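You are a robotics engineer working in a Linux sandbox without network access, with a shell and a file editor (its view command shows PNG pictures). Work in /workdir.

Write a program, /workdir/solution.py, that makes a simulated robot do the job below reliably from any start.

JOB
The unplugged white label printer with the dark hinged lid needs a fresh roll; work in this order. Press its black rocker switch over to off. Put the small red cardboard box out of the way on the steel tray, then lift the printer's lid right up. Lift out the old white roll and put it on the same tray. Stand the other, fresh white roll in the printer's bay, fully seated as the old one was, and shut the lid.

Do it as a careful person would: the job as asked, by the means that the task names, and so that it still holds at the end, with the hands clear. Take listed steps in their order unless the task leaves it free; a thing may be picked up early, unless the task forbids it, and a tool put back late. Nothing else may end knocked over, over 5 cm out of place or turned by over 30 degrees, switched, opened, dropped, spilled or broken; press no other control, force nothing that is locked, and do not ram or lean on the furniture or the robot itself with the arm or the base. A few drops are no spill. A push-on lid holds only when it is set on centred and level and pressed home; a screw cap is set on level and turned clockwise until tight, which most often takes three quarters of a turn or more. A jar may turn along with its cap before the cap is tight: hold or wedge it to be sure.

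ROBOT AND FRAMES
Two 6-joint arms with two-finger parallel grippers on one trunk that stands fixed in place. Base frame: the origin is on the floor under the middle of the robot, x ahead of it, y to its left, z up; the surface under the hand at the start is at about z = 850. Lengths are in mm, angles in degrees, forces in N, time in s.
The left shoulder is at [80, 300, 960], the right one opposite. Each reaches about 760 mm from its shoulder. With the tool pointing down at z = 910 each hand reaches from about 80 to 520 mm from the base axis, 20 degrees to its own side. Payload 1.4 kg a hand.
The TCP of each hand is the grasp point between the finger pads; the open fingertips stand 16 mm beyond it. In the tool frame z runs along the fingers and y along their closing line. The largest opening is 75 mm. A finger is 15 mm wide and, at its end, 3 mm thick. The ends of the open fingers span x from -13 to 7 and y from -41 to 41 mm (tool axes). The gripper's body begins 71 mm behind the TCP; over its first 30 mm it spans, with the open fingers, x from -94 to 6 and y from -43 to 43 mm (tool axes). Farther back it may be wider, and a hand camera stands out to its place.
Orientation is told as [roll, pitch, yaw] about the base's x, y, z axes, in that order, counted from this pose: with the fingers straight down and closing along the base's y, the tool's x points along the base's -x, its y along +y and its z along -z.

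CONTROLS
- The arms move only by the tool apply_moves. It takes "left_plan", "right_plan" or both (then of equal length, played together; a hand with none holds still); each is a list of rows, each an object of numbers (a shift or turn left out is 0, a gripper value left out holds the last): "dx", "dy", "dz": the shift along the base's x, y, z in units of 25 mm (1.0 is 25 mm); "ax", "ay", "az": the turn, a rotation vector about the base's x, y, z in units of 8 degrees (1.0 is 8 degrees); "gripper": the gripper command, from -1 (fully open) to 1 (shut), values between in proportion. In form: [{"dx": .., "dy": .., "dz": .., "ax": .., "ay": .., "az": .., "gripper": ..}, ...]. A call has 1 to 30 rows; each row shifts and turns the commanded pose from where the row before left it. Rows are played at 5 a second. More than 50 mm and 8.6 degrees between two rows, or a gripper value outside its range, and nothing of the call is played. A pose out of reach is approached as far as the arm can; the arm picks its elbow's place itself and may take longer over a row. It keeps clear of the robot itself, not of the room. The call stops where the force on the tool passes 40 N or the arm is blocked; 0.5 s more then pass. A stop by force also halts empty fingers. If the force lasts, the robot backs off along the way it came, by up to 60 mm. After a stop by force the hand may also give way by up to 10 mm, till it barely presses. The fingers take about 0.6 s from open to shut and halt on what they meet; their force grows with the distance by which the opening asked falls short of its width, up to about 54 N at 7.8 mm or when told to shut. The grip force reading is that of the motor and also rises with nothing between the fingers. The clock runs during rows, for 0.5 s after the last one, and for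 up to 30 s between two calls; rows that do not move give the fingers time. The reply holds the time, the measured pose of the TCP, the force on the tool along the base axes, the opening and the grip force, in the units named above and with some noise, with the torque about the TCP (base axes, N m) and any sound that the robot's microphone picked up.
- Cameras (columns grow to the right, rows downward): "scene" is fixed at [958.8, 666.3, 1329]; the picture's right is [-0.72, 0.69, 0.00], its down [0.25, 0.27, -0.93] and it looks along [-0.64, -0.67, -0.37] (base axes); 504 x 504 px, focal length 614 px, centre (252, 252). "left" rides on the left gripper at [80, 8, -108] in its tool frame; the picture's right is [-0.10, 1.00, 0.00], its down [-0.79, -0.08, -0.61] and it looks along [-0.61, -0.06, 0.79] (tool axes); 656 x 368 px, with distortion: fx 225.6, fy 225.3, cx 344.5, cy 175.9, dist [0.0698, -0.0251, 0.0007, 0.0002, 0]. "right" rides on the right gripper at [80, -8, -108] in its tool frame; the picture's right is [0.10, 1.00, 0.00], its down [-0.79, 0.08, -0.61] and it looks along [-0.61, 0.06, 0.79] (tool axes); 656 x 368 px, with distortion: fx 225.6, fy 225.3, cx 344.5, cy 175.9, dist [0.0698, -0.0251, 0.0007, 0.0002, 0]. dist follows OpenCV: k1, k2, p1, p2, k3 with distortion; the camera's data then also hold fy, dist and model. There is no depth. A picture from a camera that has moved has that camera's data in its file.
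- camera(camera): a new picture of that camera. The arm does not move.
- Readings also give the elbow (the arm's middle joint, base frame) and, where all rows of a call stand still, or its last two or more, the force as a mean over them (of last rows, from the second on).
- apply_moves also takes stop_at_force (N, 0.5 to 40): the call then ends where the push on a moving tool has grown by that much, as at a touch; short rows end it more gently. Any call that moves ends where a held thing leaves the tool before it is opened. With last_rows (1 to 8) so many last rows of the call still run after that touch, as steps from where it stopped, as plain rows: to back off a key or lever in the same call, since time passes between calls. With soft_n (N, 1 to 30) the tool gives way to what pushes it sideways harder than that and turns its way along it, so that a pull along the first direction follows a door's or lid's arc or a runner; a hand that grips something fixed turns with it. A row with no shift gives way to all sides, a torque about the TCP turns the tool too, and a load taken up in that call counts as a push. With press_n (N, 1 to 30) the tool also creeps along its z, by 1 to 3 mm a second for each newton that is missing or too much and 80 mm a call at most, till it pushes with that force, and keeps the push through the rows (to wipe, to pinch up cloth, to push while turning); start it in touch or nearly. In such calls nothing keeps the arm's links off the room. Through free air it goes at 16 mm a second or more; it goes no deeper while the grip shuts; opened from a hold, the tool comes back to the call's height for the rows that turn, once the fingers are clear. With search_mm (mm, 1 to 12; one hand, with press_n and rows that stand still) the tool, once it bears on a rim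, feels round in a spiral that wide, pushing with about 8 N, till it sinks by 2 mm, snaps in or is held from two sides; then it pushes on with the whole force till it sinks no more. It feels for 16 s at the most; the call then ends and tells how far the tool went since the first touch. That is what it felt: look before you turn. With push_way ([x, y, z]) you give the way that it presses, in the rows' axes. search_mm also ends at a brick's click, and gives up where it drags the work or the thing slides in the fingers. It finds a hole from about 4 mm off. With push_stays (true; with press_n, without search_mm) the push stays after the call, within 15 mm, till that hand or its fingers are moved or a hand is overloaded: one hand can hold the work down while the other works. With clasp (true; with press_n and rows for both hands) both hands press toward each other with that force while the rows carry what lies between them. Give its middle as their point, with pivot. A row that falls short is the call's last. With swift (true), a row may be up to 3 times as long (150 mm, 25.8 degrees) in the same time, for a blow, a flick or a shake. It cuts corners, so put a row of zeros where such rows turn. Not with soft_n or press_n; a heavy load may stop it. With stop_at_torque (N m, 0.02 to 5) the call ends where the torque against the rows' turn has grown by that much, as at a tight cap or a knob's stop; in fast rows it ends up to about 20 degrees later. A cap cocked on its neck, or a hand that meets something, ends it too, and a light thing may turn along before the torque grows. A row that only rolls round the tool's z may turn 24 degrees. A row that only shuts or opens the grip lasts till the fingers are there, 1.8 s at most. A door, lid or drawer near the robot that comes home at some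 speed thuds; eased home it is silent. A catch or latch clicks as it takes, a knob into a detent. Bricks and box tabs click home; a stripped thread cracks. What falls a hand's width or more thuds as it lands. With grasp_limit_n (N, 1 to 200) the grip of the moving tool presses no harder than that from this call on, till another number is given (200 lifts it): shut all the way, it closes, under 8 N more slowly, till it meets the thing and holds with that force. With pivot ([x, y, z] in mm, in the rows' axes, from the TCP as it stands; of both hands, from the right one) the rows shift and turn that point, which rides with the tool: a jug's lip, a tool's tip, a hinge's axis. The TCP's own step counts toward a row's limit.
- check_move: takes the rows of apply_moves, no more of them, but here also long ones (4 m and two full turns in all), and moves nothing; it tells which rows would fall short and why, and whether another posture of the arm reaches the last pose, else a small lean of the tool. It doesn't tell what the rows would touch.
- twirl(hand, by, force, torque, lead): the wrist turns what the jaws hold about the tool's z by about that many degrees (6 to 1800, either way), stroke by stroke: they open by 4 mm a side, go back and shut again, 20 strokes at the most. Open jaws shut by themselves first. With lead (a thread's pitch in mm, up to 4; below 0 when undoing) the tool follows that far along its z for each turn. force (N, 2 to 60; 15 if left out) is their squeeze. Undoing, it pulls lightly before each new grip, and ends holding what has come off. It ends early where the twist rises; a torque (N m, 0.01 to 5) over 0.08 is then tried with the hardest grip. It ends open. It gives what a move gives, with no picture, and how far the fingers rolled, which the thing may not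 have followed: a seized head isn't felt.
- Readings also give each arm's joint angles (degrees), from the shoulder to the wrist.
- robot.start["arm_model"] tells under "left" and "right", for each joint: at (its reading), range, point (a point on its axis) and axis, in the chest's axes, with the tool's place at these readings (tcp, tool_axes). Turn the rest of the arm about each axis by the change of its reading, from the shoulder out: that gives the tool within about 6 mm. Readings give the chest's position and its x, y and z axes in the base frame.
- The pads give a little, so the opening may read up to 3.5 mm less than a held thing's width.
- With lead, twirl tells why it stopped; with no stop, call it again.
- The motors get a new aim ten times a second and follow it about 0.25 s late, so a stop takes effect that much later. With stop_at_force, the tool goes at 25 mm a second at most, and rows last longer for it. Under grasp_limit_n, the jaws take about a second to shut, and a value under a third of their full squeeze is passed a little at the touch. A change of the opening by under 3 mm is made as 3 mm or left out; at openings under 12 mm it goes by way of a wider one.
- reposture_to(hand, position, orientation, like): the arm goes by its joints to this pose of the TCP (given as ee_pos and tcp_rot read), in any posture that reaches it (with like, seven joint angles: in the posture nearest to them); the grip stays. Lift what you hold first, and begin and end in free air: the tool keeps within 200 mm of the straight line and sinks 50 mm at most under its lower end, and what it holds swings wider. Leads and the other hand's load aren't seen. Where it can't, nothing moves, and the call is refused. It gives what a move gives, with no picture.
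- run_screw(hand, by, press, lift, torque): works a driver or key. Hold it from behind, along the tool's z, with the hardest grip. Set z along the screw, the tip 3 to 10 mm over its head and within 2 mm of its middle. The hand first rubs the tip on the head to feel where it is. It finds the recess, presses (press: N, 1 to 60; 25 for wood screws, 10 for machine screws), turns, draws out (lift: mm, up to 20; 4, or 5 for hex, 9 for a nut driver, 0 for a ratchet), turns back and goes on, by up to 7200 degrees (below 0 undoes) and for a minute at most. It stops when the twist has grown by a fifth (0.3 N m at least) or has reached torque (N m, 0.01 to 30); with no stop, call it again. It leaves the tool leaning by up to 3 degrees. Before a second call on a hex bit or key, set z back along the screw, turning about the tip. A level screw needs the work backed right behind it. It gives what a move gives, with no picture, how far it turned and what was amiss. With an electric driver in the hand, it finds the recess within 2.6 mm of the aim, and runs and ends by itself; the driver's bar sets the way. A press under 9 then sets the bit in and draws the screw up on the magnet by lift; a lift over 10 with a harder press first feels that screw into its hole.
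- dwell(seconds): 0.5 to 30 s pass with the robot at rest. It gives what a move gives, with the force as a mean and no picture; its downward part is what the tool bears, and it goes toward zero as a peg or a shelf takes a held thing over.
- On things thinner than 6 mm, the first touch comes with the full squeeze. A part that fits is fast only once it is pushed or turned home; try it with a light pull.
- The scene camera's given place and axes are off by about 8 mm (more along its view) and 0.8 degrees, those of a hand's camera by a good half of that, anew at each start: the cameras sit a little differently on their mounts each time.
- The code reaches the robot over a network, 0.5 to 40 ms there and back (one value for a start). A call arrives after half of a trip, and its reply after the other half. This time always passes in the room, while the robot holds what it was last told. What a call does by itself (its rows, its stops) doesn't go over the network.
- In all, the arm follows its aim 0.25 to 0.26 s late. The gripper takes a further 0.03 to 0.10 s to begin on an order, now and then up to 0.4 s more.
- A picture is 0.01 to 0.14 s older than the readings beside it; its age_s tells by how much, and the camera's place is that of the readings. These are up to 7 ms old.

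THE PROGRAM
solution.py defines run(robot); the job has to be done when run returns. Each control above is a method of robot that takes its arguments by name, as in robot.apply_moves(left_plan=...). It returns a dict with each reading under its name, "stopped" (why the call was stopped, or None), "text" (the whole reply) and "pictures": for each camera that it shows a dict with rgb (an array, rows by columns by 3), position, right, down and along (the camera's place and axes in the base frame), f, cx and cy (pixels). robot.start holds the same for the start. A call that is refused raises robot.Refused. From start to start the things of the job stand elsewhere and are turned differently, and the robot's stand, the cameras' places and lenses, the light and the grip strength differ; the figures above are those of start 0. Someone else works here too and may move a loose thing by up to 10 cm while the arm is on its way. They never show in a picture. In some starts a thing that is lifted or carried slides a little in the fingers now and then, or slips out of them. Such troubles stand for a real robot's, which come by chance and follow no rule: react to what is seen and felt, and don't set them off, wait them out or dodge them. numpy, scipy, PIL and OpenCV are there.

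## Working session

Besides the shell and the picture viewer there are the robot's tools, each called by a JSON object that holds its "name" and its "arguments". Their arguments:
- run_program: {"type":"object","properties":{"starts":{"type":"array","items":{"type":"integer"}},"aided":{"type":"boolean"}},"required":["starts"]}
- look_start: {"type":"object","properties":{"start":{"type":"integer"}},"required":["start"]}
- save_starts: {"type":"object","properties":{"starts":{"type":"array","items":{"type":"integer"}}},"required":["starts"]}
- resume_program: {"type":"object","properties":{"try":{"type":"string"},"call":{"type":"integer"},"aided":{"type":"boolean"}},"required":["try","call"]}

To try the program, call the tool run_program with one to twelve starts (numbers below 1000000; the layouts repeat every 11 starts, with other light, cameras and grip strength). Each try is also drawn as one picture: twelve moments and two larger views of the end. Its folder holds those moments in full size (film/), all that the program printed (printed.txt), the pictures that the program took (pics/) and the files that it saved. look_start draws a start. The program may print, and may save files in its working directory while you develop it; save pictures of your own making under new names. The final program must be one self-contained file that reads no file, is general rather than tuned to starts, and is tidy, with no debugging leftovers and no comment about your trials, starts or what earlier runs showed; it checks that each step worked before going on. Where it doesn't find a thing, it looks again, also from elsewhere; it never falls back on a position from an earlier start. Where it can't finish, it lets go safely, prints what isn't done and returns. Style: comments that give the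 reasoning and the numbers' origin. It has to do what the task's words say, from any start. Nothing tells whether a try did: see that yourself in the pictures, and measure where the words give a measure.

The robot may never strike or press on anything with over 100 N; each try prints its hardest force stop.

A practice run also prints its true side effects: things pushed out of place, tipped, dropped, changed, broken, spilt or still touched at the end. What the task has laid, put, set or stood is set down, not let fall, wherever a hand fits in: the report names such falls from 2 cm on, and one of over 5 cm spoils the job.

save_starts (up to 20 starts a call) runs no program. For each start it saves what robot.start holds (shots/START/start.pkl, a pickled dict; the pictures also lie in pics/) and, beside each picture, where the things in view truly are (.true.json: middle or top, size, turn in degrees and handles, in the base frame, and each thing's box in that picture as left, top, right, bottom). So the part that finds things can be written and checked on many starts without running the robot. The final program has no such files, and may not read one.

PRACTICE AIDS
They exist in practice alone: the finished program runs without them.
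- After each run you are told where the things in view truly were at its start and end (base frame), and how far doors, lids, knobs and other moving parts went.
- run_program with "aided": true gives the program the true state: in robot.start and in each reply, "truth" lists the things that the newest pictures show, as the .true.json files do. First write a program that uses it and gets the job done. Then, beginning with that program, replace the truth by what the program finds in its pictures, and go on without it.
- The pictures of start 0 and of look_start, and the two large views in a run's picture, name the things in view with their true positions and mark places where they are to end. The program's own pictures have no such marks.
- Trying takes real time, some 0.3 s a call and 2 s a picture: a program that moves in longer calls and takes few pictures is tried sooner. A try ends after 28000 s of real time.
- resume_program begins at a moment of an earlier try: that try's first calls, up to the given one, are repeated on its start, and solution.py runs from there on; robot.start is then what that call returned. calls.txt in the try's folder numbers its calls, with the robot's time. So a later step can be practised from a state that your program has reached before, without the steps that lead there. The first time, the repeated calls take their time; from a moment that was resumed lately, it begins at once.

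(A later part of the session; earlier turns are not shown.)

```bash
cd /workdir/dev && cat mk.sh && wc -l src/*.py dbg.py && cat src/0*.py src/10_geom.py src/20_shapes.py 2>/dev/null
```

```text
#!/bin/bash
cd /workdir/dev; cat src/*.py "$@" > ../solution.py
  131 src/10_geom.py
   92 src/20_shapes.py
  180 src/30_view.py
  186 src/40_arm.py
  137 src/50_world.py
  163 src/55_find.py
   99 src/58_things.py
  165 src/60_plan.py
  327 src/70_job.py
   58 dbg.py
 1538 total
import itertools

import cv2
import numpy as np
from scipy.ndimage import map_coordinates
from scipy.optimize import least_squares
from scipy.spatial import ConvexHull
from scipy.spatial.transform import Rotation

# ---------------------------------------------------------------------------
# Poses are 4x4 matrices; lengths are in mm, angles in degrees.
# ---------------------------------------------------------------------------
X, Y, Z = np.eye(3)
norm = np.linalg.norm
inv = np.linalg.inv


def pose(rot=None, pos=(0, 0, 0)):
    T = np.eye(4)
    if rot is not None:
        T[:3, :3] = rot
    T[:3, 3] = pos
    return T


def turn(vec):
    return Rotation.from_rotvec(vec, degrees=True).as_matrix()


def rotvec(rot):
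    return Rotation.from_matrix(rot).as_rotvec(degrees=True)


def shift(*vec):
    return pose(None, vec[0] if len(vec) == 1 else vec)


def about(vec, pivot):
    """The motion that turns by the rotation vector about the pivot."""
    rot = turn(vec)
    return pose(rot, pivot - rot @ pivot)


def level(pos, yaw=0.0):
    return pose(turn(Z * yaw), pos)


def turns(spot, step=10):
    return np.array([level(spot, yaw) for yaw in range(0, 360, step)])


def yaw_of(T):
    return np.degrees(np.arctan2(T[1, 0], T[0, 0]))


def at(T, points=(0, 0, 0)):
    return np.asarray(points, float) @ T[:3, :3].T + T[:3, 3]


def unit(v):
    return v / norm(v, axis=-1, keepdims=True)


def gap(a, b):
    """Shift and rotation vector that take pose a to pose b."""
    return b[:3, 3] - a[:3, 3], rotvec(b[:3, :3] @ a[:3, :3].T)


def blend(a, b, t):
    d, w = gap(a, b)
    return pose(turn(w * t) @ a[:3, :3], at(a) + d * t)


def grid(*axes):
    return np.array(list(itertools.product(*axes)), float)


class Solid:
    """A convex part. Its tint names the channel in which it is brighter than
    what lies round it; a part without a tint only hides others."""

    def __init__(self, corners, tint=None):
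        self.corners, self.tint = np.asarray(corners, float), tint
        hull = ConvexHull(self.corners)
        self.faces = hull.equations
        self.planes = np.unique(hull.equations.round(5), axis=0)
        self.edges = np.array([(i, j, *np.delete(hull.simplices[i], k))
                               for i, row in enumerate(hull.neighbors) for k, j in enumerate(row)])

    def moved(self, T):
        return Solid(at(T, self.corners), self.tint)

    def depth(self, points):
        """How far the points lie outside (a lower bound; negative inside)."""
        return (points @ self.planes[:, :3].T + self.planes[:, 3]).max(-1)

    def outline(self, eye, step):
        """Points on the silhouette, `step` radians apart, each with the
        edge's direction and the way out of the silhouette."""
        front = self.faces[:, :3] @ eye + self.faces[:, 3] > 0
        rim = self.edges[front[self.edges[:, 0]] & ~front[self.edges[:, 1]]]
        out = [np.zeros((0, 9))]
        for a, b in self.corners[rim[:, 2:]]:
            angle = norm(unit(a - eye) - unit(b - eye))
            if angle > 0.4 * step:
                n = max(1, int(angle / step))
                away = unit(np.cross(a - eye, b - eye))
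                away *= np.sign(away @ (a - self.corners.mean(0)))
                points = a + np.outer((np.arange(n) + 0.5) / n, b - a)
                out.append(np.c_[points, np.tile(np.r_[unit(b - a), away], (n, 1))])
        return np.vstack(out)

    def hides(self, eye, points):
        """Whether the sight line to each point runs through the part."""
        start = self.planes[:, :3] @ eye + self.planes[:, 3] + 0.3   # grazing lines pass
        slope = (points - eye) @ self.planes[:, :3].T
        t = -start / np.where(abs(slope) < 1e-9, 1e-9, slope)
        enter = np.where(slope < 0, t, 0).max(1)
        leave = np.where(slope >= 0, t, 1).min(1)
        return np.maximum(enter, 0) < np.minimum(leave, 1)


def block(xs, ys, zs, tint=None, frame=np.eye(4)):
    return Solid(at(frame, grid(xs, ys, zs)), tint)


def drum(radius, zs, tint=None, sides=28):
    angles = np.arange(sides) * 2 * np.pi / sides
    return Solid([(radius * np.cos(a), radius * np.sin(a), z) for a in angles for z in zs], tint)




# ---------------------------------------------------------------------------
# Shapes. The sizes are those of the things themselves, measured in pictures;
# each frame has its origin under the thing's middle, on what it stands on.
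# ---------------------------------------------------------------------------
BENCH = 850.0

# The printer's nose points along its -y and the hinge lies at its +y end.
PANEL = pose(turn(X * 32.2), (0, -105, 20.6))   # the sloping front: y up the slope, z out of it
BAY = np.array([0, 55, 59.0])                   # middle of the bay's floor, 68 mm square
HINGE = np.array([0, 103, 82.0])
LID_TOP, LID_OPEN = 125.0, 100.0
BODY = Solid([(x, y, z) for x in (-60, 60)
              for y, z in ((-105, 17), (-105, 20.6), (-48.4, 56.2), (105, 56.2), (105, 17))], "white")
HEAD = block((-40, 40), (-7, 12.2), (56, 72.4), "blue")
WELL = block((-40, 40), (16, 95.5), (56, 80), "dark")
PRINT_KEY = block((-3.1, 20), (10.4, 21.7), (1.2, 4.9), "blue", PANEL)
SWITCH = Solid(at(PANEL, np.r_[grid((32.6, 53.2), (8.6, 39.8), (0, 0.5)), grid((35, 50), (12.4, 35), (6.5,))]), "dark")
ROCKER = np.array([42.7, 24.3, 7.3])            # middle of its face on the panel; I below it, O above
PRINTER = [BODY, HEAD, WELL, PRINT_KEY, SWITCH,
           block((-50.8, 14.9), (35.3, 53.3), (0, 0.8), "dark", PANEL),      # display
           block((-12.4, 12.4), (-45.7, -6), (56, 56.7), "dark")]            # label chute
CORD = block((-10, 125), (105, 180), (0, 70))                                # loop and plug, behind the hinge
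HOOD = block((-44, 44), (13, 99.5), (82, 124.5), "dark")
TAB = block((-24, 24), (-4.7, 14), (98, 102), "dark")
LID = [HOOD, TAB]

BOX = [block((-34.8, 34.8), (-17.3, 17.3), (0.3, 17.5), "red")]   # 70 x 35 x 18 with soft edges

ROLL_HEIGHT, CORE_RADIUS = 45.6, 11.0
ROLL = [drum(27.2, (0.5, 45), "paper"), drum(CORE_RADIUS, (ROLL_HEIGHT - 0.1, ROLL_HEIGHT + 0.1), "core", 16)]

TRAY_HALF, TRAY_FLOOR, TRAY_RIM = np.array([90, 130.0]), 2.0, 25.0
# The walls are thin; they count as thick as their place is unsure.
TRAY_WALLS = ([block((s * 94, s * 83), (-134, 134), (0, TRAY_RIM)) for s in (1, -1)]
              + [block((-94, 94), (s * 134, s * 123), (0, TRAY_RIM)) for s in (1, -1)])


def swung(angle):
    """The lid's pose in the printer's frame."""
    return about(-X * angle, HINGE)


def plain(shape, T):
    """The shape at pose T as mere obstacles."""
    return [Solid(at(T, part.corners)) for part in shape]


# A finger's cross-sections in the tool frame, from its tip back: z, the span
# in x, and the span in y counted outward from its pad.
FINGER = [(14, (-5, 6.7), (-0.4, 2.2)), (-14.4, (-27.4, 8.1), (-0.4, 6.2)),
          (-42, (-35, 8.1), (-1.1, 17.7)), (-68, (-80, 8.1), (-1.1, 22))]
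TIP = 15.0   # where the fingertips touch, 1 mm beyond their dark outline
OPEN = 75.0
EYE = np.array([80, 0, -108.0])   # about where the hand's camera is


def finger_sections(width, side):
    return [(grid(xs, ys, (z,)) + Y * width / 2) * (1, side, 1) for z, xs, ys in FINGER]


def gripper(width):
    """What the hand's own camera sees of it."""
    parts = [block((-94, 9), (-width / 2 - 33, width / 2 + 33), (-75, -40))]
    for side in (1, -1):
        tip, knee, root, _ = finger_sections(width, side)
        seam = np.r_[knee + Z, knee - Z]
        parts += [Solid(np.r_[tip, knee], "dark"), Solid(np.r_[knee, root], "dark"),
                  Solid(seam + 0.5 * np.sign(seam - seam.mean(0)))]
    return parts


def tip_corners(rot, width=0.0):
    """The corners of both fingertips, from the TCP, for the tool's axes `rot`."""
    return at(pose(rot), grid((-6, 7), (-width / 2 - 2.5, width / 2 + 2.5), (TIP,)))


def hand_points(width):
    """Points that cover the hand, each with the room it should be given: the
    fingertips are placed to 2 mm, the parts farther back less well."""
    points = []
    for side in (1, -1):
        sections = [np.r_[s, (s[:2] + s[2:]) / 2] for s in finger_sections(width, side)]
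        for a, b in zip(sections, sections[1:]):
            points += [a + (b - a) * t for t in (0, 0.25, 0.5, 0.75)]
    points = np.vstack(points)
    fingers = np.c_[points, np.interp(points[:, 2], (-60, TIP), (7, 1.5))]
    body = grid(np.linspace(-94, 6, 6), np.linspace(-43, 43, 5), (-71, -101), (10,))
    wrist = [(-44, 0, z, 50) for z in (-130, -166, -200)]
    camera = [(x, 0, -108, room) for x, room in ((25, 16), (45, 16), (62, 18), (80, 27))]
    return np.vstack([fingers, body, wrist, camera])
```

```bash
cd /workdir/dev && cat src/50_world.py src/55_find.py
```

```text
# ---------------------------------------------------------------------------
# The world: where the printer is and where the cameras truly are.
# ---------------------------------------------------------------------------
def search(view, shape, poses, motions, blur, sigma, best=2):
    """Fits a shape from the best few of many rough guesses (each pose after
    each motion) and returns the best fit, or None."""
    guesses = []
    for T in poses:
        line = Outline(view, shape, T, 6)
        if len(line.points) > 6:
            scores = line.scores(motions, blur) * min(1, 0.5 + line.share)
            guesses.append((scores.max(), motions[scores.argmax()] @ T))
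    guesses.sort(key=lambda guess: -guess[0])
    return max((Fit(view, shape, T, sigma) for _, T in guesses[:best]), key=lambda fit: fit.match, default=None)


def slides(reach, step):
    span = np.arange(-reach, reach + 0.1, step)
    return np.array([shift(d) for d in grid(span, span, (0,))])


class World:
    """A Kalman filter over the printer's place (x, y, yaw), the scene camera's
    error and both arms' errors. Every picture that shows the printer tells
    where its camera is relative to it, and so where the fingers are."""

    # How far an arm's joints (degrees) and stand (degrees, mm) may be off.
    ARM_DOUBT = np.array([0.7, 1.3, 1.3, 1.9, 1.5, 2.2, 0.3, 0.8, 0.3, 5, 3, 2.5])

    def __init__(self, robot, arms, things):
        self.robot, self.arms = robot, arms
        self.state = np.zeros(33)
        self.slots = {"scene": slice(3, 9), "left": slice(9, 21), "right": slice(21, 33)}
        self.cov = np.diag(np.r_[30, 30, 10, [0.8] * 3, [8] * 3, self.ARM_DOUBT, self.ARM_DOUBT] ** 2)
        self.known, self.lid, self.tray, self.things = False, 0.0, None, things
        for arm in arms:
            arm.error = self.state[self.slots[arm.name]]
            self.find_mount(arm, View(robot.start["pictures"][arm.name]))

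    def find_mount(self, arm, view):
        """The camera may sit a centimetre off its given place on the hand; the
        outline of the open fingers in its picture tells where it is."""
        view.pose = inv(forward(arm.side, arm.motors)) @ view.given
        shape, span = gripper(min(arm.width, OPEN)), np.arange(-13.5, 14, 1.5)
        shifts = np.array([shift(d) for d in grid(span, span, span)])
        rough = shifts[Outline(view, shape, np.eye(4)).scores(shifts, 2).argmax()]
        fit = Fit(view, shape, rough, [0.3] * 3 + [4] * 3, at(view.pose), np.eye(4))
        arm.mount = inv(fit.pose) @ view.pose if fit.match > 0.6 else view.pose

    def printer_at(self, state):
        return level((state[0], state[1], BENCH), state[2])

    @property
    def printer(self):
        return self.printer_at(self.state)

    def loose(self, but=None):
        """The loose things as obstacles, where they were last seen or put."""
        return [part for thing in self.things if thing is not but and thing.pose is not None
                for part in plain(thing.shape[:1], thing.pose)]

    def fixed(self):
        return plain([BODY, HEAD, WELL, PRINT_KEY, SWITCH, CORD], self.printer) if self.known else []

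    def screens(self):
        """What may hide a loose thing."""
        printer = plain(self.printer_shape(), self.printer) if self.known else []
        return printer + ([] if self.tray is None else plain(TRAY_WALLS, self.tray))

    def obstacles(self, but=None):
        return self.screens() + (plain([CORD], self.printer) if self.known else []) + self.loose(but)

    def look(self, arm=None):
        """A new picture from a hand's camera or the scene's, with its true pose."""
        name = arm.name if arm else "scene"
        view, slot = View(self.robot.camera(camera=name)["pictures"][name]), self.slots[name]
        if arm:
            # The errors drift with the posture: 0.15 degrees over 50 of travel.
            self.cov[slot, slot] += np.diag(np.r_[[0.15] * 6, [0] * 3, [0.4] * 3] ** 2) * (arm.travelled / 50 + 0.05)
            arm.travelled, view.pose = 0.0, arm.mount
            view.cover(gripper(arm.width))
            if arm.load:
                arm.load.pose = arm.pose @ inv(arm.hold)
            view.place = lambda state, q=arm.q: arm.pose_at(q, state[slot]) @ arm.mount
        else:
            view.place = lambda state: shift(state[slot][3:]) @ about(state[slot][:3], at(view.given)) @ view.given
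        view.pose, view.others = view.place(self.state), self.loose()
        view.anchored = (self.known and self.register(view)) or (self.find_printer(view) and self.register(view))
        view.sway = 2.0 if view.anchored else 5.0   # how far off, in mm, the camera's height may be
        view.others = []
        return view

    def printer_shape(self):
        return PRINTER + plain(LID, swung(self.lid))

    def register(self, view):
        """Updates the filter from the printer's outline in a picture."""
        P, eye, shape = self.printer, at(view.pose), self.printer_shape()
        slopes = np.zeros((6, len(self.state)))
        for i, nudge in enumerate(np.eye(len(self.state)) * 0.01):
            motion = view.pose @ inv(view.place(self.state + nudge)) @ self.printer_at(self.state + nudge) @ inv(P)
            slopes[:, i] = np.r_[rotvec(motion[:3, :3]), at(motion, eye) - eye] / 0.01
        spread = slopes @ self.cov @ slopes.T + np.diag([0.05] * 3 + [0.3] * 3) ** 2
        line = Outline(view, shape, P, 7)
        if len(line.points) < 15:
            return False
        reach = np.clip(3 * np.sqrt(np.diag(spread)[:3].max()), 1.5, 8)
        span = np.linspace(-reach, reach, 15)
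        turns = np.array([about(w, eye) for w in grid(span, span, span[::2]) @ view.pose[:3, :3].T])
        fits = [Fit(view, shape, T, spread, eye, P) for T in (P, turns[line.scores(turns, 2.5).argmax()] @ P)]
        fit = max(fits, key=lambda fit: fit.match)
        if fit.match < 0.65 or fit.count < 30 or fit.moved @ inv(spread) @ fit.moved > 60:
            return False
        gain = self.cov @ slopes.T @ inv(spread)
        self.state += gain @ fit.moved
        self.cov -= gain @ (spread - inv(fit.info + inv(spread))) @ gain.T
        view.pose, self.known = view.place(self.state), True
        return True

    def find_printer(self, view):
        """Looks for the printer anywhere in a picture, by its blue print head."""
        red, green, blue = view.rgb.transpose(2, 0, 1)
        head, fits = HEAD.corners.mean(0), []
        for blob in view.blobs((blue > 1.1 * red + 4) & (blue > 0.92 * green) & (blue > 30), 12)[:4]:
            spot = view.on_level([blob.mean(0)], BENCH + head[2])[0]
            if 250 < spot[0] < 800 and abs(spot[1]) < 550:
                poses = [level(spot, yaw) @ shift(-head) for yaw in range(0, 360, 10)]
                fits.append(search(view, self.printer_shape(), poses, slides(24, 4), 3, [2.5, 2.5, 8, 15, 15, 8], 3))
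        fit = max(filter(None, fits), key=lambda fit: fit.match * min(fit.count, 90), default=None)
        if fit is None or fit.match < 0.72 or fit.count < 70:
            return False
        self.state[:3] = *at(fit.pose)[:2], yaw_of(fit.pose)
        self.cov[:3], self.cov[:, :3] = 0, 0
        self.cov[:3, :3] = np.diag([25, 25, 6.0]) ** 2
        return True


# ---------------------------------------------------------------------------
# Finding the loose things and the state of the printer's parts.
# Colours are told by their ratios, which the light changes little: green over
# red is about 0.3 on the box, 0.6 on a roll's core, 0.75 on the steel tray,
# 0.85 on white and 1 on the bench.
# ---------------------------------------------------------------------------
def ratios(rgb):
    return rgb[..., 1] / (rgb[..., 0] + 1), rgb[..., 2] / (rgb[..., 0] + 1)


def is_red(rgb):
    return (ratios(rgb)[0] < 0.47) & (rgb[..., 0] > 45)


def is_brown(rgb):
    green, blue = ratios(rgb)
    return (green > 0.48) & (green < 0.71) & (blue < 0.34) & (rgb[..., 0] > 45)


def inside(T, point, half):
    """Whether a point lies over the rectangle of these half sizes round pose T."""
    return (abs(at(inv(T), point)[:2]) < half).all()


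def ring(radius, z, n=12):
    angles = np.arange(n) * 2 * np.pi / n
    return np.c_[radius * np.cos(angles), radius * np.sin(angles), np.full(n, z)]


def resting_spots(world, view, pixel, rise):
    """Where a pixel's ray runs `rise` mm over a surface that a thing can rest on."""
    P = world.printer
    surfaces = [(0.0, None, None), (56.2, P @ shift(0, 28, 0), (62, 79))]
    surfaces.append((LID_TOP, P @ shift(0, 57, 0), (52, 52)) if world.lid < 10 else (BAY[2], P @ shift(BAY), (22, 22)))
    spots = []
    for height, frame, half in surfaces:
        spot = view.on_level([pixel], BENCH + height + rise)[0] - Z * rise
        if frame is not None:
            fits = inside(frame, spot, half) and (height > 57 or not inside(P @ shift(BAY), spot, (40, 40)))
        else:
            fits = 300 < spot[0] < 800 and abs(spot[1]) < 650 and not inside(P, spot, (60, 105))
            if world.tray is not None and inside(world.tray, spot, TRAY_HALF):
                spot = view.on_level([pixel], BENCH + TRAY_FLOOR + rise)[0] - Z * rise
        if fits:
            spots.append(spot)
    return spots


def overlap(view, solid, pixels):
    """Intersection over union of a solid's visible silhouette and the hull of some pixels."""
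    masks = np.zeros((2, *view.open.shape), np.uint8)
    for mask, points in zip(masks, (np.rint(view.project(solid.corners)), pixels)):
        cv2.fillConvexPoly(mask, cv2.convexHull(points.astype(np.int32)), 1)
    masks &= view.open
    return masks.all(0).sum() / masks.any(0).sum()


def best_of(fits):
    """The best fit as a list, which is empty if there is none."""
    return sorted(filter(None, fits), key=lambda fit: -fit.match)[:1]


def see_boxes(world, view):
    """Fits of the box on the red patches of a picture."""
    mask = cv2.morphologyEx(is_red(view.rgb).astype(np.uint8), cv2.MORPH_CLOSE, np.ones((5, 5)))
    found = []
    for blob in view.blobs(mask, 40)[:6]:
        hull, fits = cv2.convexHull(blob)[:, 0], []
        rays = view.rays(hull)
        for spot in resting_spots(world, view, hull.mean(0), 9):
            # The box is 35 to 80 mm across, whichever way it is seen.
            if 28 < norm(rays[:, None] - rays, axis=-1).max() * norm(spot - at(view.pose)) < 130:
                poses = [level(spot, yaw) for yaw in range(0, 180, 10)]
                fits.append(search(view, BOX, poses, slides(24, 3), 2, [1, 1, 8, 8, 8, view.sway], 3))
        found += best_of(fit for fit in fits if fit and fit.match > 0.68 and fit.count > 14 and fit.share > 0.5
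                         and overlap(view, BOX[0].moved(fit.pose), hull) > (0.55 if fit.match > 0.85 else 0.72))
    return found


def see_rolls(world, view):
    """Fits of a roll on the brown patches that have a core's size and a white ring."""
    found = []
    for blob in view.blobs(is_brown(view.rgb), 12)[:40]:
        fits = []
        for spot in resting_spots(world, view, blob.mean(0), ROLL_HEIGHT):
            T = level(spot)
            # What seems to stand on the lid is the old roll, seen through it.
            if not spot[2] < min(BENCH + LID_TOP - 5, at(view.pose)[2] - ROLL_HEIGHT) or overlap(view, ROLL[1].moved(T), blob) < 0.5:
                continue
            around = at(T, ring(20, ROLL_HEIGHT))
            around = view.colours(around[view.sees(around)])
            core = view.rgb[blob[:, 1], blob[:, 0]].mean(0)
            if len(around) >= 4 and (around[:, 2] > 1.5 * core[2]).mean() > 0.7:
                fits.append(search(view, ROLL, [T], slides(9, 1.5), 1.5, [1, 1, 1, 6, 6, view.sway]))
        found += best_of(fit for fit in fits if fit and fit.match > 0.45 and fit.count > 12)
    return found


def see_rocker(world, view):
    """The rocker's angle, +7 when on and -7 when off, or None if it cannot be told.

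    Its O and I lie 12 mm apart; seen from the side, the one that stands
    higher seems shifted across the rocker."""
    F, across = world.printer @ PANEL, []
    eye = at(inv(F), at(view.pose)) - ROCKER
    for up in (-6, 6):
        patch = ROCKER + grid(np.arange(-4.5, 4.6, 0.5), np.arange(-4, 4.1, 0.5) + up, (0,))
        light = view.colours(at(F, patch))[:, 0]
        if not view.sees(at(F, patch)).all() or np.ptp(light) < 30 or abs(eye[0]) < 0.4 * eye[2]:
            return None
        weight = np.maximum(light - (light.min() + light.max()) / 2, 0)
        across.append(weight @ patch[:, 0] / weight.sum())
    return np.degrees((across[0] - across[1]) * eye[2] / eye[0] / 12)


def see_tray(world, views):
    """The tray's best score (up to 2) and pose.

    The pictures are laid onto the plane of its rim. There the tray is a
    rectangle that is not green, with green bench round it."""
    cell, xs, ys = 4, np.arange(240, 860, 4), np.arange(-700, 700, 4)
    spots, votes = grid(xs, ys, (BENCH + TRAY_RIM,)), 0
    for view in views:
        view.others = plain(world.printer_shape() + [CORD], world.printer) + world.loose()
        votes = votes + view.sees(spots) * np.clip((0.87 - ratios(view.colours(spots))[0]) / 0.05, -1, 1)
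        view.others = []
    votes = np.clip(votes, -1, 1).reshape(len(xs), len(ys)).astype(np.float32)
    span = np.arange(-180, 181, cell)
    best = (-np.inf, None)
    for yaw in range(0, 180, 3):
        beyond = (abs(at(inv(level((0, 0, 0), yaw)), grid(span, span, (0,)))[:, :2]) - TRAY_HALF).max(1)
        floor, rim, bench = beyond < -16, (beyond < 0) & (beyond >= -16), (beyond >= 0) & (beyond < 16)
        kernel = 0.5 * floor / floor.sum() + 0.5 * rim / rim.sum() - bench / bench.sum()
        scores = cv2.filter2D(votes, -1, kernel.reshape(len(span), -1).astype(np.float32), borderType=cv2.BORDER_CONSTANT)
        scores[(xs < 380) | (xs > 700)] = -2
        i, j = np.unravel_index(scores.argmax(), scores.shape)
        best = max(best, (scores[i, j], level((xs[i], ys[j], BENCH), yaw)), key=lambda pair: pair[0])
    return best


def tray_stays(world, view):
    """Whether a picture shows no bench within the tray's rim. Up to 7 of these
    points look green when it is in place, 17 or more when it is 40 mm off."""
    points = at(world.tray, grid(range(-75, 76, 10), range(-115, 116, 10), (TRAY_RIM,)))
    view.others = plain(world.printer_shape(), world.printer) + world.loose()
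    green, view.others = ratios(view.colours(points[view.sees(points)]))[0] > 0.9, []
    return green.sum() < 15


def see_lid(world, view):
    """The lid's angle whose outline lies best on a picture's edges, and that score."""
    view.others = plain(PRINTER, world.printer) + world.loose()

    def score(angle, blur):
        line = Outline(view, LID, world.printer @ swung(angle))
        return line.scores(np.eye(4)[None], blur)[0] * min(1, len(line.points) / 30) if len(line.points) else 0

    rough = max(range(0, 101, 4), key=lambda angle: score(angle, 2.5))
    angle = max(np.clip(rough + np.arange(-4, 5), -2, LID_OPEN + 4), key=lambda angle: score(angle, 1.2))
    best, view.others = score(angle, 1.2), []
    return float(angle), best
```

```bash
cd /workdir/dev && cat src/58_things.py src/60_plan.py
```

```text
class Thing:
    """A loose thing of the job, and how it is held.

    It looks the same after a turn by `symmetry`. The fingers open by `spare`
    beyond its width and stay `foot` over its base; it is raised by `lift`
    before it moves sideways. `pose` is where it was last seen or put, and
    `range` how far from there it is looked for."""

    NEAR, ANYWHERE = 130.0, 1500.0   # someone may move it by up to 100 mm

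    def __init__(self, name, shape, see, symmetry, spare, squeeze, foot, lift):
        self.name, self.shape, self.see, self.symmetry = name, shape, see, symmetry
        self.spare, self.squeeze, self.foot, self.lift = spare, squeeze, foot, lift
        self.height, self.width = shape[0].corners[:, 2].max(), self.across(Y)
        self.expect(None, self.ANYWHERE)

    def across(self, direction):
        return np.ptp(self.shape[0].corners @ direction)

    @property
    def opening(self):
        return min(self.width + self.spare, OPEN)

    def expect(self, T, within=NEAR):
        self.pose, self.range, self.blur = T, within, np.inf

    def update(self, fit, view):
        """Takes a fit's pose, unless a better picture has told much the same."""
        sight = at(view.pose) - at(fit.pose, self.height * Z)
        blur = 0.006 * view.sway * norm(sight) / unit(sight)[2]   # 0.7 degrees or more, along the bench
        if norm(sight) < 260 or blur < 1.2 * self.blur or norm(at(fit.pose) - at(self.pose)) > blur + self.blur:
            # Of the turns that look alike, the one nearest to the last is kept.
            last, alike = 0 if self.pose is None else yaw_of(self.pose), self.symmetry
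            self.expect(level(at(fit.pose), last + (yaw_of(fit.pose) - last + alike / 2) % alike - alike / 2))
            self.blur = blur

    def alike(self, T):
        """The poses in which it is the same as at pose T."""
        return np.array([T @ level(0 * Z, yaw) for yaw in range(0, 360, self.symmetry)])

    def grasp(self, tilt):
        """The tool in the thing's frame; the pads bear 6 mm beyond the TCP."""
        rot = aimed(0, tilt)
        return pose(rot, (-6 * rot[0, 2], 0, self.foot - tip_corners(rot)[:, 2].min()))

    def doubt(self, fit):
        """Below 1 if a fit can be this thing: the farther off, the better it has to match."""
        distance = 500 if self.pose is None else norm(at(fit.pose) - at(self.pose))
        wide = 0.35 if self.range > self.NEAR else 0
        return np.inf if distance > self.range else 1 - fit.match + wide + 0.5 * distance / self.range


def red_box():
    # Card dents, so it is held lightly.
    return Thing("red box", BOX, see_boxes, symmetry=180, spare=27, squeeze=15, foot=4, lift=20)


def label_roll(name):
    # The bay is 21 mm deep, so a roll is held by its upper half.
    return Thing(name, ROLL, see_rolls, symmetry=5, spare=16, squeeze=25, foot=25.5, lift=32)


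def notice(world, view):
    """Updates the loose things that a picture shows, and returns them."""
    held, seen = [arm.load for arm in world.arms], []
    view.others = world.screens()
    for see in (see_boxes, see_rolls):
        kin = [thing for thing in world.things if thing.see is see]
        # A partly hidden thing is still known by its outline near its last place.
        tracked = [search(view, thing.shape, [thing.pose], slides(12, 2), 1.5, [1, 1, 4, 5, 5, view.sway])
                   for thing in kin if thing.pose is not None]
        fits = see(world, view) + [fit for fit in tracked if fit and fit.match > 0.78 and fit.count > 15]
        # A camera less than 11 degrees over a thing's top cannot tell how far off it is.
        fits = [fit for fit in fits if unit(at(view.pose) - at(fit.pose, kin[0].height * Z))[2] > 0.19]
        while fits and kin:
            fit, thing = min(itertools.product(fits, kin), key=lambda pair: pair[1].doubt(pair[0]))
            if thing.doubt(fit) > 1:
                break
            fits = [other for other in fits if norm(at(other.pose) - at(fit.pose)) > 45]
            kin.remove(thing)
            if thing not in held:
                thing.update(fit, view)
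                seen.append(thing)
    view.others = []
    return seen


def see_load(arm, view):
    """The fit of the held thing, which may have slid along the pads or swung about their closing line."""
    axes, pads = arm.pose[:3, :3], at(arm.pose, 6 * Z)
    span = np.arange(-12, 13, 2)
    motions = [shift(axes @ (x, 0, z)) @ about(axes[:, 1] * swing, pads) for x, z, swing in grid(span, span, (-16, -8, 0, 8, 16))]
    frame = np.kron(np.eye(2), axes)
    spread = frame @ np.diag([2, 5, 2, 4, 2, 4]) ** 2 @ frame.T
    T = arm.pose @ inv(arm.hold)
    fits = [Fit(view, arm.load.shape, T, spread), search(view, arm.load.shape, [T], np.array(motions), 1.5, spread)]
    return fits[1] if fits[1] and fits[1].match > fits[0].match + 0.1 else fits[0]


# ---------------------------------------------------------------------------
# Ways through the room.
# ---------------------------------------------------------------------------
HOVER, CLOSE = 55.0, 20.0   # from this far back along its axis the hand takes its aim, and takes it again
CAGE, UNCAGED = 14.0, 28.0  # openings round the lid's 4 mm tab: to lead it with play, and to come and go
OVERSWING = 5.0             # that play and the arm's give make the lid trail the hand by 3 to 4 degrees


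def room(poses, points, solids):
    """For each pose, the least clearance (mm) that the points (x, y, z, room
    due) have beyond their due, to the bench and the solids."""
    spots = np.einsum("...ij,mj->...mi", poses[..., :3, :3], points[:, :3]) + poses[..., None, :3, 3]
    clear = spots[..., 2] - BENCH
    for solid in solids:
        clear = np.minimum(clear, solid.depth(spots))
    return (clear - points[:, 3]).min(-1)


def legs(arm, poses, step):
    """Joint angles, one per row, that lead from the present pose through the others."""
    stops, path = [arm.q, *arm.joints(np.array(poses))], []
    for a, b in zip(stops, stops[1:]):
        d, w = gap(arm.pose_at(a), arm.pose_at(b))
        path += [a + (b - a) * t for t in pacing(max(norm(d), 4 * norm(w), 4 * abs(b - a).max()), step)]
    return path


def travel(arm, goal, points, solids, step=32.0, **options):
    """Goes to a pose by the shortest of some ways (direct, or over points that
    lie higher and nearer to the robot) that keeps clear of the solids."""
    start = arm.pose
    ways = [[]]
    for up, back in grid((0, 25, 50, 90, 140), (0, 40, 90, 150)):
        away = shift(-back, 0, up)
        ways += [[away @ blend(start, goal, t)] for t in (0, 0.5, 1)]
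        top = max(at(start)[2], at(goal)[2]) + up
        ways.append([shift(-back, 0, top - at(T)[2]) @ T for T in (start, goal)])
    ways.sort(key=lambda way: norm(np.diff([at(T) for T in (start, *way, goal)], axis=0), axis=1).sum() + 20 * len(way))
    # A way should have 14 mm to spare, but near its ends it cannot have more than they have.
    ends, best = room(np.array([start, goal]), points, solids), (-10.0, None)
    for way in ways:
        if way and arm.ease(np.array(way)).min() < 0:
            continue
        poses = np.array([arm.pose_at(q) for q in legs(arm, [*way, goal], 14)])
        wanted = np.full(len(poses), 14.0)
        for T, clear in zip((start, goal), ends):
            wanted = np.minimum(wanted, clear - 1.5 + 0.15 * norm(poses[:, :3, 3] - at(T), axis=1))
        spare = room(poses, points, solids) - wanted
        best = max(best, ((spare / np.clip(wanted / 14, 0.3, 1)).min(), way), key=lambda pair: pair[0])
        if best[0] >= 0:
            break
    if best[1] is None:
        raise Trouble(f"the {arm.name} hand finds no clear way")
    return arm.play(legs(arm, [*best[1], goal], step), **options)


def merit(arm, stages, points, solids):
    """Rates many runs of tool poses (stage, run, 4, 4) by reach and room:
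    about 1 at best, below 0 if one of them falls short by 4 mm or more."""
    ease = arm.ease(stages).min(0)
    clear = np.full(len(ease), -1.0)
    near = np.flatnonzero(ease > -0.5)
    if len(near):
        clear[near] = np.minimum((room(stages[:, near], points, solids).min(0) + 4) / 8, 2)
    return np.minimum(ease, clear) + 0.04 * (ease + clear)


def backed(tools, back):
    """Tool poses drawn back along their axes. A flat hand also rises over the
    last part, till its camera looks down on the thing by some 18 degrees."""
    drawn = tools @ shift(-back * Z)
    camera = (tools[..., :3, :3] @ (EYE - HOVER * Z))[..., 2]
    drawn[..., 2, 3] += np.maximum(64 - camera, 0) * max(back - CLOSE, 0) / (HOVER - CLOSE)
    return drawn


def handling(world, arm, thing, tools):
    """The merit of tool poses for taking or leaving a thing."""
    stages = [backed(tools, back) for back in (0, CLOSE, HOVER)] + [shift(thing.lift * Z) @ tools]
    return merit(arm, np.array(stages), hand_points(thing.opening), world.obstacles(thing))


def plan_move(world, thing, targets, stops):
    """The arm and grasp that take a thing to one of the target poses, and None.
    If no one grasp does that well, they take it to one of the stops (a full
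    turn of poses on one spot), and that stop's index takes the place of None."""
    tilts, sides = np.arange(14, 67, 4), turns(0 * Z, min(thing.symmetry, 90))
    # A grasp with under 5 mm a side to spare is the last resort.
    tight = np.array([thing.across(side[:3, 1]) > OPEN - 10 for side in sides]) * 0.9

    def table(arm, poses):
        return np.array([handling(world, arm, thing, poses @ thing.grasp(tilt)) for tilt in tilts])

    take = {arm: table(arm, thing.pose @ sides) - tight for arm in world.arms}
    leave = {arm: table(arm, targets).max(1) for arm in world.arms}
    options = [(arm, leave[arm], [None] * len(tilts)) for arm in world.arms]
    if stops is not None and max(np.minimum(take[arm].max(1), leave[arm]).max() for arm in world.arms) < 0.3:
        rest = {arm: table(arm, stops) for arm in world.arms}
        onward = np.max([np.minimum(rest[arm], leave[arm][:, None]).max(0) for arm in world.arms], 0)
        onward = np.max([np.roll(onward, round(yaw / 360 * len(stops))) for yaw in range(0, 360, thing.symmetry)], 0)
        for arm in world.arms:
            via = np.minimum(rest[arm], onward) + 0.05 * (rest[arm] + onward) - 0.4   # a stop is a second risk
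            options.append((arm, via.max(1), via.argmax(1)))
    best = (-0.2, None)
    for arm, after, stop in options:
        first = take[arm].max(1)
        # A steeper hand sees more and sweeps less of the bench.
        scores = np.minimum(first, after) + 0.05 * (first + after) - 0.01 * np.maximum(tilts - 40, 0)
        i = scores.argmax()
        grasp = sides[take[arm][i].argmax()] @ thing.grasp(tilts[i])
        best = max(best, (scores[i], (arm, grasp, stop[i])), key=lambda pair: pair[0])
    if best[1] is None:
        raise Trouble(f"no hand can take the {thing.name} where it belongs")
    return best[1]


def plan_press(world):
    """The arm and the tool's pose, in the panel's frame, at which the lowest
    corner of the shut fingers touches the O end of the rocker."""
    F, tools = world.printer @ PANEL, []
    for heading, tilt, roll in grid(range(-90, 91, 10), range(15, 61, 5), range(-60, 61, 15)):
        rot = F[:3, :3].T @ aimed(heading, tilt, roll)
        corners = tip_corners(rot)
        weight = np.exp(-corners[:, 2])
        touch = np.r_[weight @ corners[:, :2] / weight.sum(), corners[:, 2].min()]
        tools.append(pose(rot, ROCKER + (0, 7.5, 1) - touch))
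    tools = np.array(tools)
    tools = tools[tools[:, 2, 2] < -np.cos(np.radians(50))]   # flatter than that, the fingers would skid
    stages = np.array([F @ shift(height * Z) @ tools for height in (6, 35, 65)])
    # The rocker's state shows only to a camera that looks across it.
    eyes = tools[:, :3, 3] + tools[:, :3, :3] @ EYE + 65 * Z - ROCKER
    bonus = -0.5 * tools[:, 2, 2] + 0.5 * np.minimum(abs(eyes[:, 0]) / eyes[:, 2], 0.7)
    scores = np.array([merit(arm, stages, hand_points(0), world.obstacles()) for arm in world.arms])
    which, i = np.unravel_index((np.minimum(scores, 0.7) + 0.1 * scores + bonus).argmax(), scores.shape)
    if scores[which, i] < 0:
        raise Trouble("no hand reaches the switch")
    return world.arms[which], tools[i]


def plan_cage(world):
    """The arm and the tool's pose, in the lid's frame, that has one finger over
    the lid's tab and one under it and can follow the lid's whole arc."""
    tools = []
    for heading, tilt, roll in grid(range(0, 181, 5), (70, 75, 80, 85, 90), (90, -90)):
        rot = aimed(heading, tilt, roll)
        tip = tip_corners(rot, CAGE)
        # The tips end 4.5 mm short of the hood and 6 mm short of the tab's middle.
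        x, y = -tip[:, 0].mean() - 6 * rot[0, 2], HOOD.corners[:, 1].min() - 4.5 - tip[:, 1].max()
        tools.append(pose(rot, (x, y, TAB.corners[:, 2].mean() + 0.5 - 6 * rot[2, 2])))
    tools, P, around = np.array(tools), world.printer, world.fixed() + world.loose()
    scores = []
    for arm in world.arms:
        arc = np.array([P @ swung(angle) @ tools for angle in np.linspace(-OVERSWING, LID_OPEN + OVERSWING, 7)])
        score = merit(arm, arc, hand_points(CAGE), around)
        for lid in (P, P @ swung(LID_OPEN)):
            stages = np.array([lid @ tools @ shift(-back * Z) for back in (0, HOVER / 2, HOVER)])
            score = np.minimum(score, merit(arm, stages, hand_points(UNCAGED), around + plain([HOOD], lid)))
        # Fingers that come more from the front have more of the tab between them.
        scores.append(score + 0.3 * tools[:, 1, 2])
    which, i = np.unravel_index(np.argmax(scores), np.shape(scores))
    if scores[which][i] < 0:
        raise Trouble("no hand can follow the lid")
    return world.arms[which], tools[i]
```

```bash
cd /workdir/dev && cat src/70_job.py dbg.py
```

```text
# ---------------------------------------------------------------------------
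# The job.
# ---------------------------------------------------------------------------
TRIES = 6
# Further places to look from (x, y to the arm's own side, z, tilt), all well over the things.
LOOKOUTS = ((430, 190, 1060, 25), (430, 400, 1020, 20), (390, 60, 1080, 35))


def jumped(a, b):
    """Whether two poses differ by more than the errors of aim explain."""
    d, w = gap(a, b)
    return norm(d) > 20 or norm(w) > 12


class Job:
    def __init__(self, robot):
        self.left, self.right = self.arms = [Arm(robot, "left"), Arm(robot, "right")]
        self.box, self.old, self.fresh = things = [red_box(), label_roll("old roll"), label_roll("fresh roll")]
        self.world = World(robot, self.arms, things)
        self.seen = []   # the things in the newest picture

    # ----- Looking and going -----

    def look(self, arm=None):
        world = self.world
        view = world.look(arm)
        if world.known and self.box.pose is None:
            # The box is in the lid's way and the old roll under it; pictures have to bear that out.
            self.box.expect(world.printer @ shift(0, 57, LID_TOP))
            self.old.expect(world.printer @ shift(BAY))
        self.seen = notice(world, view) if world.known else []
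        return view

    def go(self, arm, goal, width=None):
        """Travels to a pose, after the other arm has made way."""
        for other in self.arms:
            if other is not arm:
                self.withdraw(other)
        return self.move(arm, goal, width)

    def move(self, arm, goal, width=None):
        points = np.vstack([hand_points(w) for w in {arm.width, width} - {None}])
        if arm.load:
            corners = at(inv(arm.hold), arm.load.shape[0].corners)
            points = np.r_[points, np.c_[corners, np.full(len(corners), 3)]]
        return travel(arm, goal, points, self.world.obstacles(arm.load), width=width)

    def withdraw(self, arm):
        if norm(gap(arm.pose, arm.home)[0]) > 40:
            self.move(arm, arm.home, None if arm.load else OPEN)   # shut fingers would be in the camera's way

    def lookouts(self):
        """Yields pictures of the bench: from where the arms rest, then from elsewhere."""
        for arm in self.arms:
            self.withdraw(arm)
        for arm in (self.right, None, self.left):
            yield self.look(arm)
        for x, y, z, tilt in LOOKOUTS:
            for arm in self.arms:
                self.go(arm, pose(aimed(0, tilt), (x, y * arm.side, z)))
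                yield self.look(arm)

    def find(self, thing):
        """Looks till the thing is seen: near its last place first, then anywhere."""
        for _ in range(2):
            if thing in self.seen or any(thing in self.seen for _ in self.lookouts()):
                return
            thing.range = Thing.ANYWHERE
        raise Trouble(f"the {thing.name} is not to be seen")

    def find_tray(self):
        """A whole tray scores about 1.4, and other things up to 0.6."""
        world, views = self.world, []
        for view in self.lookouts():
            views = views[-2:] + [view]
            if len(views) == 3 and world.known:
                for each in views:
                    each.pose = each.place(world.state)
                score, T = see_tray(world, views)
                if score > 0.85:
                    world.tray = T
                    return
        raise Trouble(f"the {'tray' if world.known else 'printer'} is not to be seen")

    def survey(self):
        for arm in self.arms:
            arm.line(shift(60 * Z) @ arm.pose, 25)
        self.find_tray()

    def approach(self, arm, goal, width, shows):
        """Comes to goal(0) by way of goal(HOVER), taking new aim on the way.
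        Gives up if the picture from there fails `shows`, or if the goal has jumped."""
        # From farther back the printer is in full view, which tells the arm's error in much the same posture.
        far = shift(unit(goal(HOVER)[:3, 2] * (1, 1, 0)) * -75 + 10 * Z) @ goal(HOVER)
        if norm(gap(arm.pose, goal(HOVER))[0]) > 60 and merit(arm, far[None, None], hand_points(width), self.world.obstacles()) > 0.6:
            self.go(arm, far, width)
            before = goal(0)
            self.look(arm)
            if jumped(before, goal(0)):
                return False
        self.go(arm, goal(HOVER), width)
        stood = arm.pose
        for back, nearer in ((HOVER, CLOSE), (CLOSE, 0)):
            shown = shows(self.look(arm)) or back < HOVER
            if not shown or jumped(arm.pose, goal(back)):
                if back < HOVER:
                    arm.line(stood)
                return False
            if norm(gap(arm.pose, goal(back))[0]) > 4:
                arm.line(goal(back))
            arm.line(goal(nearer), 4 + nearer / 3)
        if arm.settle(goal(0)) > 4:
            arm.line(stood)
            return False
        return True

    # ----- The switch -----

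    def switch_off(self):
        world = self.world
        for _ in range(TRIES):
            arm, touch = plan_press(world)

            def over(height):
                return world.printer @ PANEL @ shift(height * Z) @ touch

            if not self.approach(arm, lambda back: over(back + 7), 0, lambda view: view.anchored):
                continue
            # The rocker snaps over after 3 mm; the rest allows for the aim's error and the arm's give.
            for depth in (1, 4, 7, 10):
                arm.line(over(-depth), 4, free=False)
                clicked = "click" in arm.reply["text"]
                if clicked:
                    break
            arm.line(over(HOVER + 7))
            angle = see_rocker(world, self.look(arm)) or 0
            if angle < (3 if clicked else -3):
                return
        raise Trouble("the switch did not go over")

    # ----- The lid -----

    def read_lid(self, view):
        """Seen from the tab, the lid's angle is good to 1 or 2 degrees; its outline then scores 0.45 or more."""
        angle, score = see_lid(self.world, view)
        if score > 0.35:
            self.world.lid = float(np.clip(angle, 0, LID_OPEN))
        return score > 0.35

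    def swing_lid(self, target):
        """Leads the tab between the fingers, unclamped, so that the printer is not dragged."""
        world = self.world
        for _ in range(TRIES):
            arm, cage = plan_cage(world)

            def tool(angle, back=0.0):
                return world.printer @ swung(angle) @ cage @ shift(-back * Z)

            if not self.approach(arm, lambda back: tool(world.lid, back), UNCAGED, self.read_lid):
                continue
            arm.grip(CAGE)
            end = target + (OVERSWING if target else -OVERSWING)
            stops = [world.lid, (world.lid + target) / 2, 0.92 * target + 0.08 * world.lid, end]
            for a, b in zip(stops, stops[1:]):
                arc = [tool(a + (b - a) * t) for t in pacing(abs(b - a), 1.2 if b == end else 4)]
                moved = arm.play(arm.joints(np.array(arc)), free=False)
                reached = min(np.arange(LID_OPEN + 1), key=lambda angle: norm(gap(arm.pose, tool(angle))[0]))
                world.lid = float(reached)
                if not moved or abs(reached - b) > 10:
                    break
                if b != end:
                    self.look(arm)
            arm.line(tool(world.lid), 4, free=False)
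            arm.grip(UNCAGED)
            arm.line(tool(world.lid, HOVER))
            if self.read_lid(self.look(arm)) and abs(world.lid - target) <= (5 if target else 2):
                return
        raise Trouble("the lid did not follow")

    # ----- Carrying -----

    def holds(self, arm):
        """Whether the load is still between the fingers; if not, it may have fallen anywhere."""
        if abs(arm.width - arm.load.width) > 6:
            thing, arm.load = arm.load, None
            thing.expect(arm.pose @ inv(arm.hold), Thing.ANYWHERE)
            arm.grip(thing.opening)
            self.seen = []
        return arm.load is not None

    def pick(self, arm, thing, grasp):
        thing.width = thing.across(grasp[:3, 1])
        if not self.approach(arm, lambda back: backed(thing.pose @ grasp, back), thing.opening, lambda view: thing in self.seen):
            return False
        arm.relax()
        arm.grip(0, grasp_limit_n=thing.squeeze)
        if abs(arm.width - thing.width) > 4:
            self.let_go(arm, thing)
            return False
        # The fingers centre it on their closing line.
        arm.load, arm.hold = thing, inv(thing.pose) @ arm.pose
        arm.hold = arm.hold @ shift(Y * at(inv(arm.hold))[1])
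        lifted = shift(thing.lift * Z) @ arm.pose
        arm.line(lifted, 8) and arm.settle(lifted, 4)
        return self.holds(arm)

    def put(self, arm, thing, targets, rise):
        """Sets the load down at the best of the poses that targets() gives. It
        lets go only where it meets the surface within `rise` mm of its height."""
        world = self.world
        for attempt in range(TRIES):
            poses = targets()
            target = poses[handling(world, arm, thing, poses @ arm.hold).argmax()]
            self.go(arm, shift(thing.lift * Z) @ target @ arm.hold)
            for _ in range(2):
                if not self.holds(arm):
                    return False
                view = self.look(arm)
                fit = see_load(arm, view)
                if fit.match > 0.55 and fit.count > 15:
                    arm.hold = inv(fit.pose) @ arm.pose
                if attempt == 0 and inside(world.tray, at(target), TRAY_HALF) and not tray_stays(world, view):
                    self.find_tray()
                    missed = True
                    break
                poses = targets()
                misses = [norm(d) + norm(w) / 5 for d, w in (gap(target, T) for T in poses)]
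                target, missed = poses[np.argmin(misses)], min(misses) > 20
                over = shift(thing.lift * Z) @ target @ arm.hold
                steady = norm(gap(arm.pose, over)[0]) < 8
                if missed or arm.settle(over, 1.5) < 4 and steady:
                    break
            if missed:
                continue
            above = arm.lower(target @ arm.hold)
            if not self.holds(arm):
                return False
            if above < rise:
                thing.expect(target)
                self.let_go(arm, thing)
                return True
            arm.line(over, 8)
        raise Trouble(f"the {thing.name} finds no rest")

    def let_go(self, arm, thing):
        arm.grip(thing.opening)
        arm.load = None
        arm.play(legs(arm, [backed(arm.pose, back) for back in (CLOSE, HOVER)], 12))
        self.look(arm)

    def bring(self, thing, targets, arrived, rise):
        """Finds, takes and sets down a thing, till pictures show that it has arrived."""
        world, set_down = self.world, False
        for _ in range(2 * TRIES):
            self.find(thing)
            if set_down and arrived(thing):
                return
            # Where a thing can wait for the other hand or a new grasp.
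            stop = (0, 57, LID_TOP) if world.lid < 10 else BAY if thing is self.old else None
            arm, grasp, turn_at_stop = plan_move(world, thing, targets(thing), None if stop is None else world.printer @ turns(stop))
            if not self.pick(arm, thing, grasp):
                set_down = False
            elif turn_at_stop is None:
                set_down = self.put(arm, thing, lambda: targets(thing), rise)
            else:
                self.put(arm, thing, lambda: thing.alike(world.printer @ turns(stop)[turn_at_stop]), 10)
        raise Trouble(f"the {thing.name} did not get there")

    def tray_places(self, thing):
        """Spots 55 mm or more inside the tray's walls, and clear of what lies there."""
        spots = grid((-34, 0, 34), (-72, -45, 45, 72), (TRAY_FLOOR,))
        others = [at(other.pose) for other in self.world.things if other is not thing and other.pose is not None]
        free = [spot for spot in spots if all(norm(at(self.world.tray, spot) - other) > 75 for other in others)]
        return self.world.tray @ np.vstack([turns(spot) for spot in free])

    def on_tray(self, thing):
        return inside(self.world.tray, at(thing.pose), TRAY_HALF - 10)

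    def bay_places(self, _):
        return self.world.printer @ turns(BAY, 5)

    def in_bay(self, thing):
        return (abs(at(inv(self.world.printer), at(thing.pose)) - BAY) < (12, 12, 5)).all()

    def to_tray(self, thing):
        self.bring(thing, self.tray_places, self.on_tray, 15)

    def finish(self):
        for arm in self.arms:
            self.withdraw(arm)

    def give_up(self):
        """Sets down whatever is held, right where it is, and clears the hands."""
        for arm in self.arms:
            if arm.load:
                for _ in range(8):
                    if arm.lower(shift(-20 * Z) @ arm.pose) > -12:
                        break
                arm.load.expect(arm.pose @ inv(arm.hold))
                self.let_go(arm, arm.load)
        self.finish()


def run(robot):
    job = Job(robot)
    steps = [("find the printer and the tray", job.survey),
             ("switch the printer off", job.switch_off),
             ("put the box on the tray", lambda: job.to_tray(job.box)),
             ("lift the lid", lambda: job.swing_lid(LID_OPEN)),
             ("put the old roll on the tray", lambda: job.to_tray(job.old)),
             # The bay's rim is 21 mm over its floor.
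             ("stand the fresh roll in the bay", lambda: job.bring(job.fresh, job.bay_places, job.in_bay, 8)),
             ("shut the lid", lambda: job.swing_lid(0)),
             ("clear the hands", job.finish)]
    for done, (_, step) in enumerate(steps):
        try:
            step()
        except (Trouble, robot.Refused) as trouble:
            print(f"Stopped: {trouble}. Not done: " + "; ".join(name for name, _ in steps[done:]) + ".")
            try:
                job.give_up()
            except (Trouble, robot.Refused) as trouble:
                print(f"The hands stay where they are: {trouble}.")
            return
    print("Done: the printer is off and shut, with the fresh roll in it.")


# ---- development hooks ----
import pickle,time,sys
np.set_printoptions(precision=1,suppress=True,linewidth=200)
LOG=[]; TXT=open('trace.txt','w'); N=[0]; TR={}
def say(*a): print(f'[{N[0]}]',*a,file=TXT,flush=True)
def desc(T):
    z=T[:3,2]; h=np.degrees(np.arctan2(z[1],z[0])); t=np.degrees(np.arccos(np.clip(-z[2],-1,1))); r=rotvec(aimed(h,t).T@T[:3,:3])[2]; return f'{at(T)} h{h:.0f} t{t:.0f} r{r:.0f}'
_vi=View.__init__
def _init(self,p): _vi(self,p); self.pic=p
View.__init__=_init
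def wrap(owner,name,after=None,before=None):
    f=owner[name] if isinstance(owner,dict) else getattr(owner,name)
    def g(*a,**k):
        b=before and before(*a,**k); r=f(*a,**k)
        if after: after(r,b,*a,**k)
        return r
    if isinstance(owner,dict): owner[name]=g
    else: setattr(owner,name,g)
def _looked(v,b,job,arm=None):
    W=job.world
    LOG.append(dict(name=f'{len(LOG)} {arm.name if arm else "scene"} {sys._getframe(2).f_code.co_name}',pic=v.pic,pose=v.pose,open=v.open,P=W.printer,lid=W.lid,tray=W.tray,anchored=v.anchored,hand=arm and arm.name,tool=arm and arm.pose,width=arm and arm.width,
       things={t.name:t.pose for t in W.things},seen=[t.name for t in job.seen],load=arm and arm.load and arm.load.name,hold=arm and arm.hold,call=N[0],truth=TR.get('last'),pre=TR['pre']))
    say('look',LOG[-1]['name'],'A' if v.anchored else '-',gap(b,inv(W.printer)@arm.pose)[0] if arm else '','P',W.state[:3],*[f'{t.name} {at(t.pose)}'+(f' {yaw_of(t.pose):.0f}' if t.name=='red box' else '') for t in job.seen])
wrap(Job,'look',_looked,lambda job,arm=None:arm and inv(job.world.printer)@arm.pose)
def _sent(r,b,arm,rows,**k):
    t=arm.reply['text'].split('\n'); extra=[l for l in t if l and not l.startswith(('left_','right_','chest','time')) and 'joints allow' not in l]
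    if extra or arm.reply['stopped']: say('  reply',arm.name,arm.reply['stopped'],extra,'w',arm.width,'F',arm.force,desc(arm.pose))
wrap(Arm,'send',_sent)
wrap(Arm,'lower',lambda r,b,arm,goal:say('lower',arm.name,f'{r:.1f}',gap(goal,arm.pose)[0],arm.force))
wrap(Arm,'grip',lambda r,b,arm,w,**k:say('grip',arm.name,w,arm.width,gap(b,arm.pose)[0]),lambda arm,w,**k:arm.pose)
wrap(Arm,'settle',lambda r,b,arm,goal,*a:say('settle',arm.name,b,'->',gap(goal,arm.pose)[0],N[0]),lambda arm,goal,*a:gap(goal,arm.pose)[0])
def _line(r,b,arm,goal,*a,**k):
    if sys._getframe(2).f_code.co_name=='lower': say('     step',gap(goal,arm.pose)[0],arm.force)
wrap(Arm,'line',_line)
def _pre(W,arm=None): TR['pre']=dict(state=W.state.copy(),cov=W.cov.copy(),q=arm and arm.q,travelled=arm and arm.travelled,mount=arm and arm.mount,loose=[t.pose for t in W.things])
wrap(World,'look',None,_pre)
G=globals()
wrap(G,'travel',lambda r,b,arm,goal,*a,**k:say('travel',arm.name,desc(goal),'err',gap(goal,arm.pose)[0],'t',arm.reply['time']))
wrap(G,'plan_move',lambda r,b,w,th,*a:say('plan',th.name,r[0].name,desc(th.pose@r[1]),r[2]))
wrap(G,'see_lid',lambda r,b,*a:say('  lid',r[0],round(r[1],2)))
wrap(G,'see_rocker',lambda r,b,*a:say('  rocker',r))
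wrap(G,'see_tray',lambda r,b,*a:say('  tray',round(r[0],2),at(r[1]),round(yaw_of(r[1]))))
wrap(G,'see_load',lambda r,b,arm,v:say('  load',round(r.match,2),round(r.count),*gap(arm.pose@inv(arm.hold),r.pose)))
for n in('approach','pick','put','switch_off','swing_lid','bring'): wrap(Job,n,lambda r,b,*a,n=n:say('==',n,r))
_run=run
class Proxy:
    def __init__(s,r): s.r=r; s.start=r.start; s.Refused=r.Refused
    def __getattr__(s,n):
        def f(**k):
            N[0]+=1; out=getattr(s.r,n)(**k)
            if n=='camera': TR['last']=out.get('truth')
            return out
        return f
def run(robot):
    try: _run(Proxy(robot))
    finally: pickle.dump(LOG,open('log.pkl','wb'))
```

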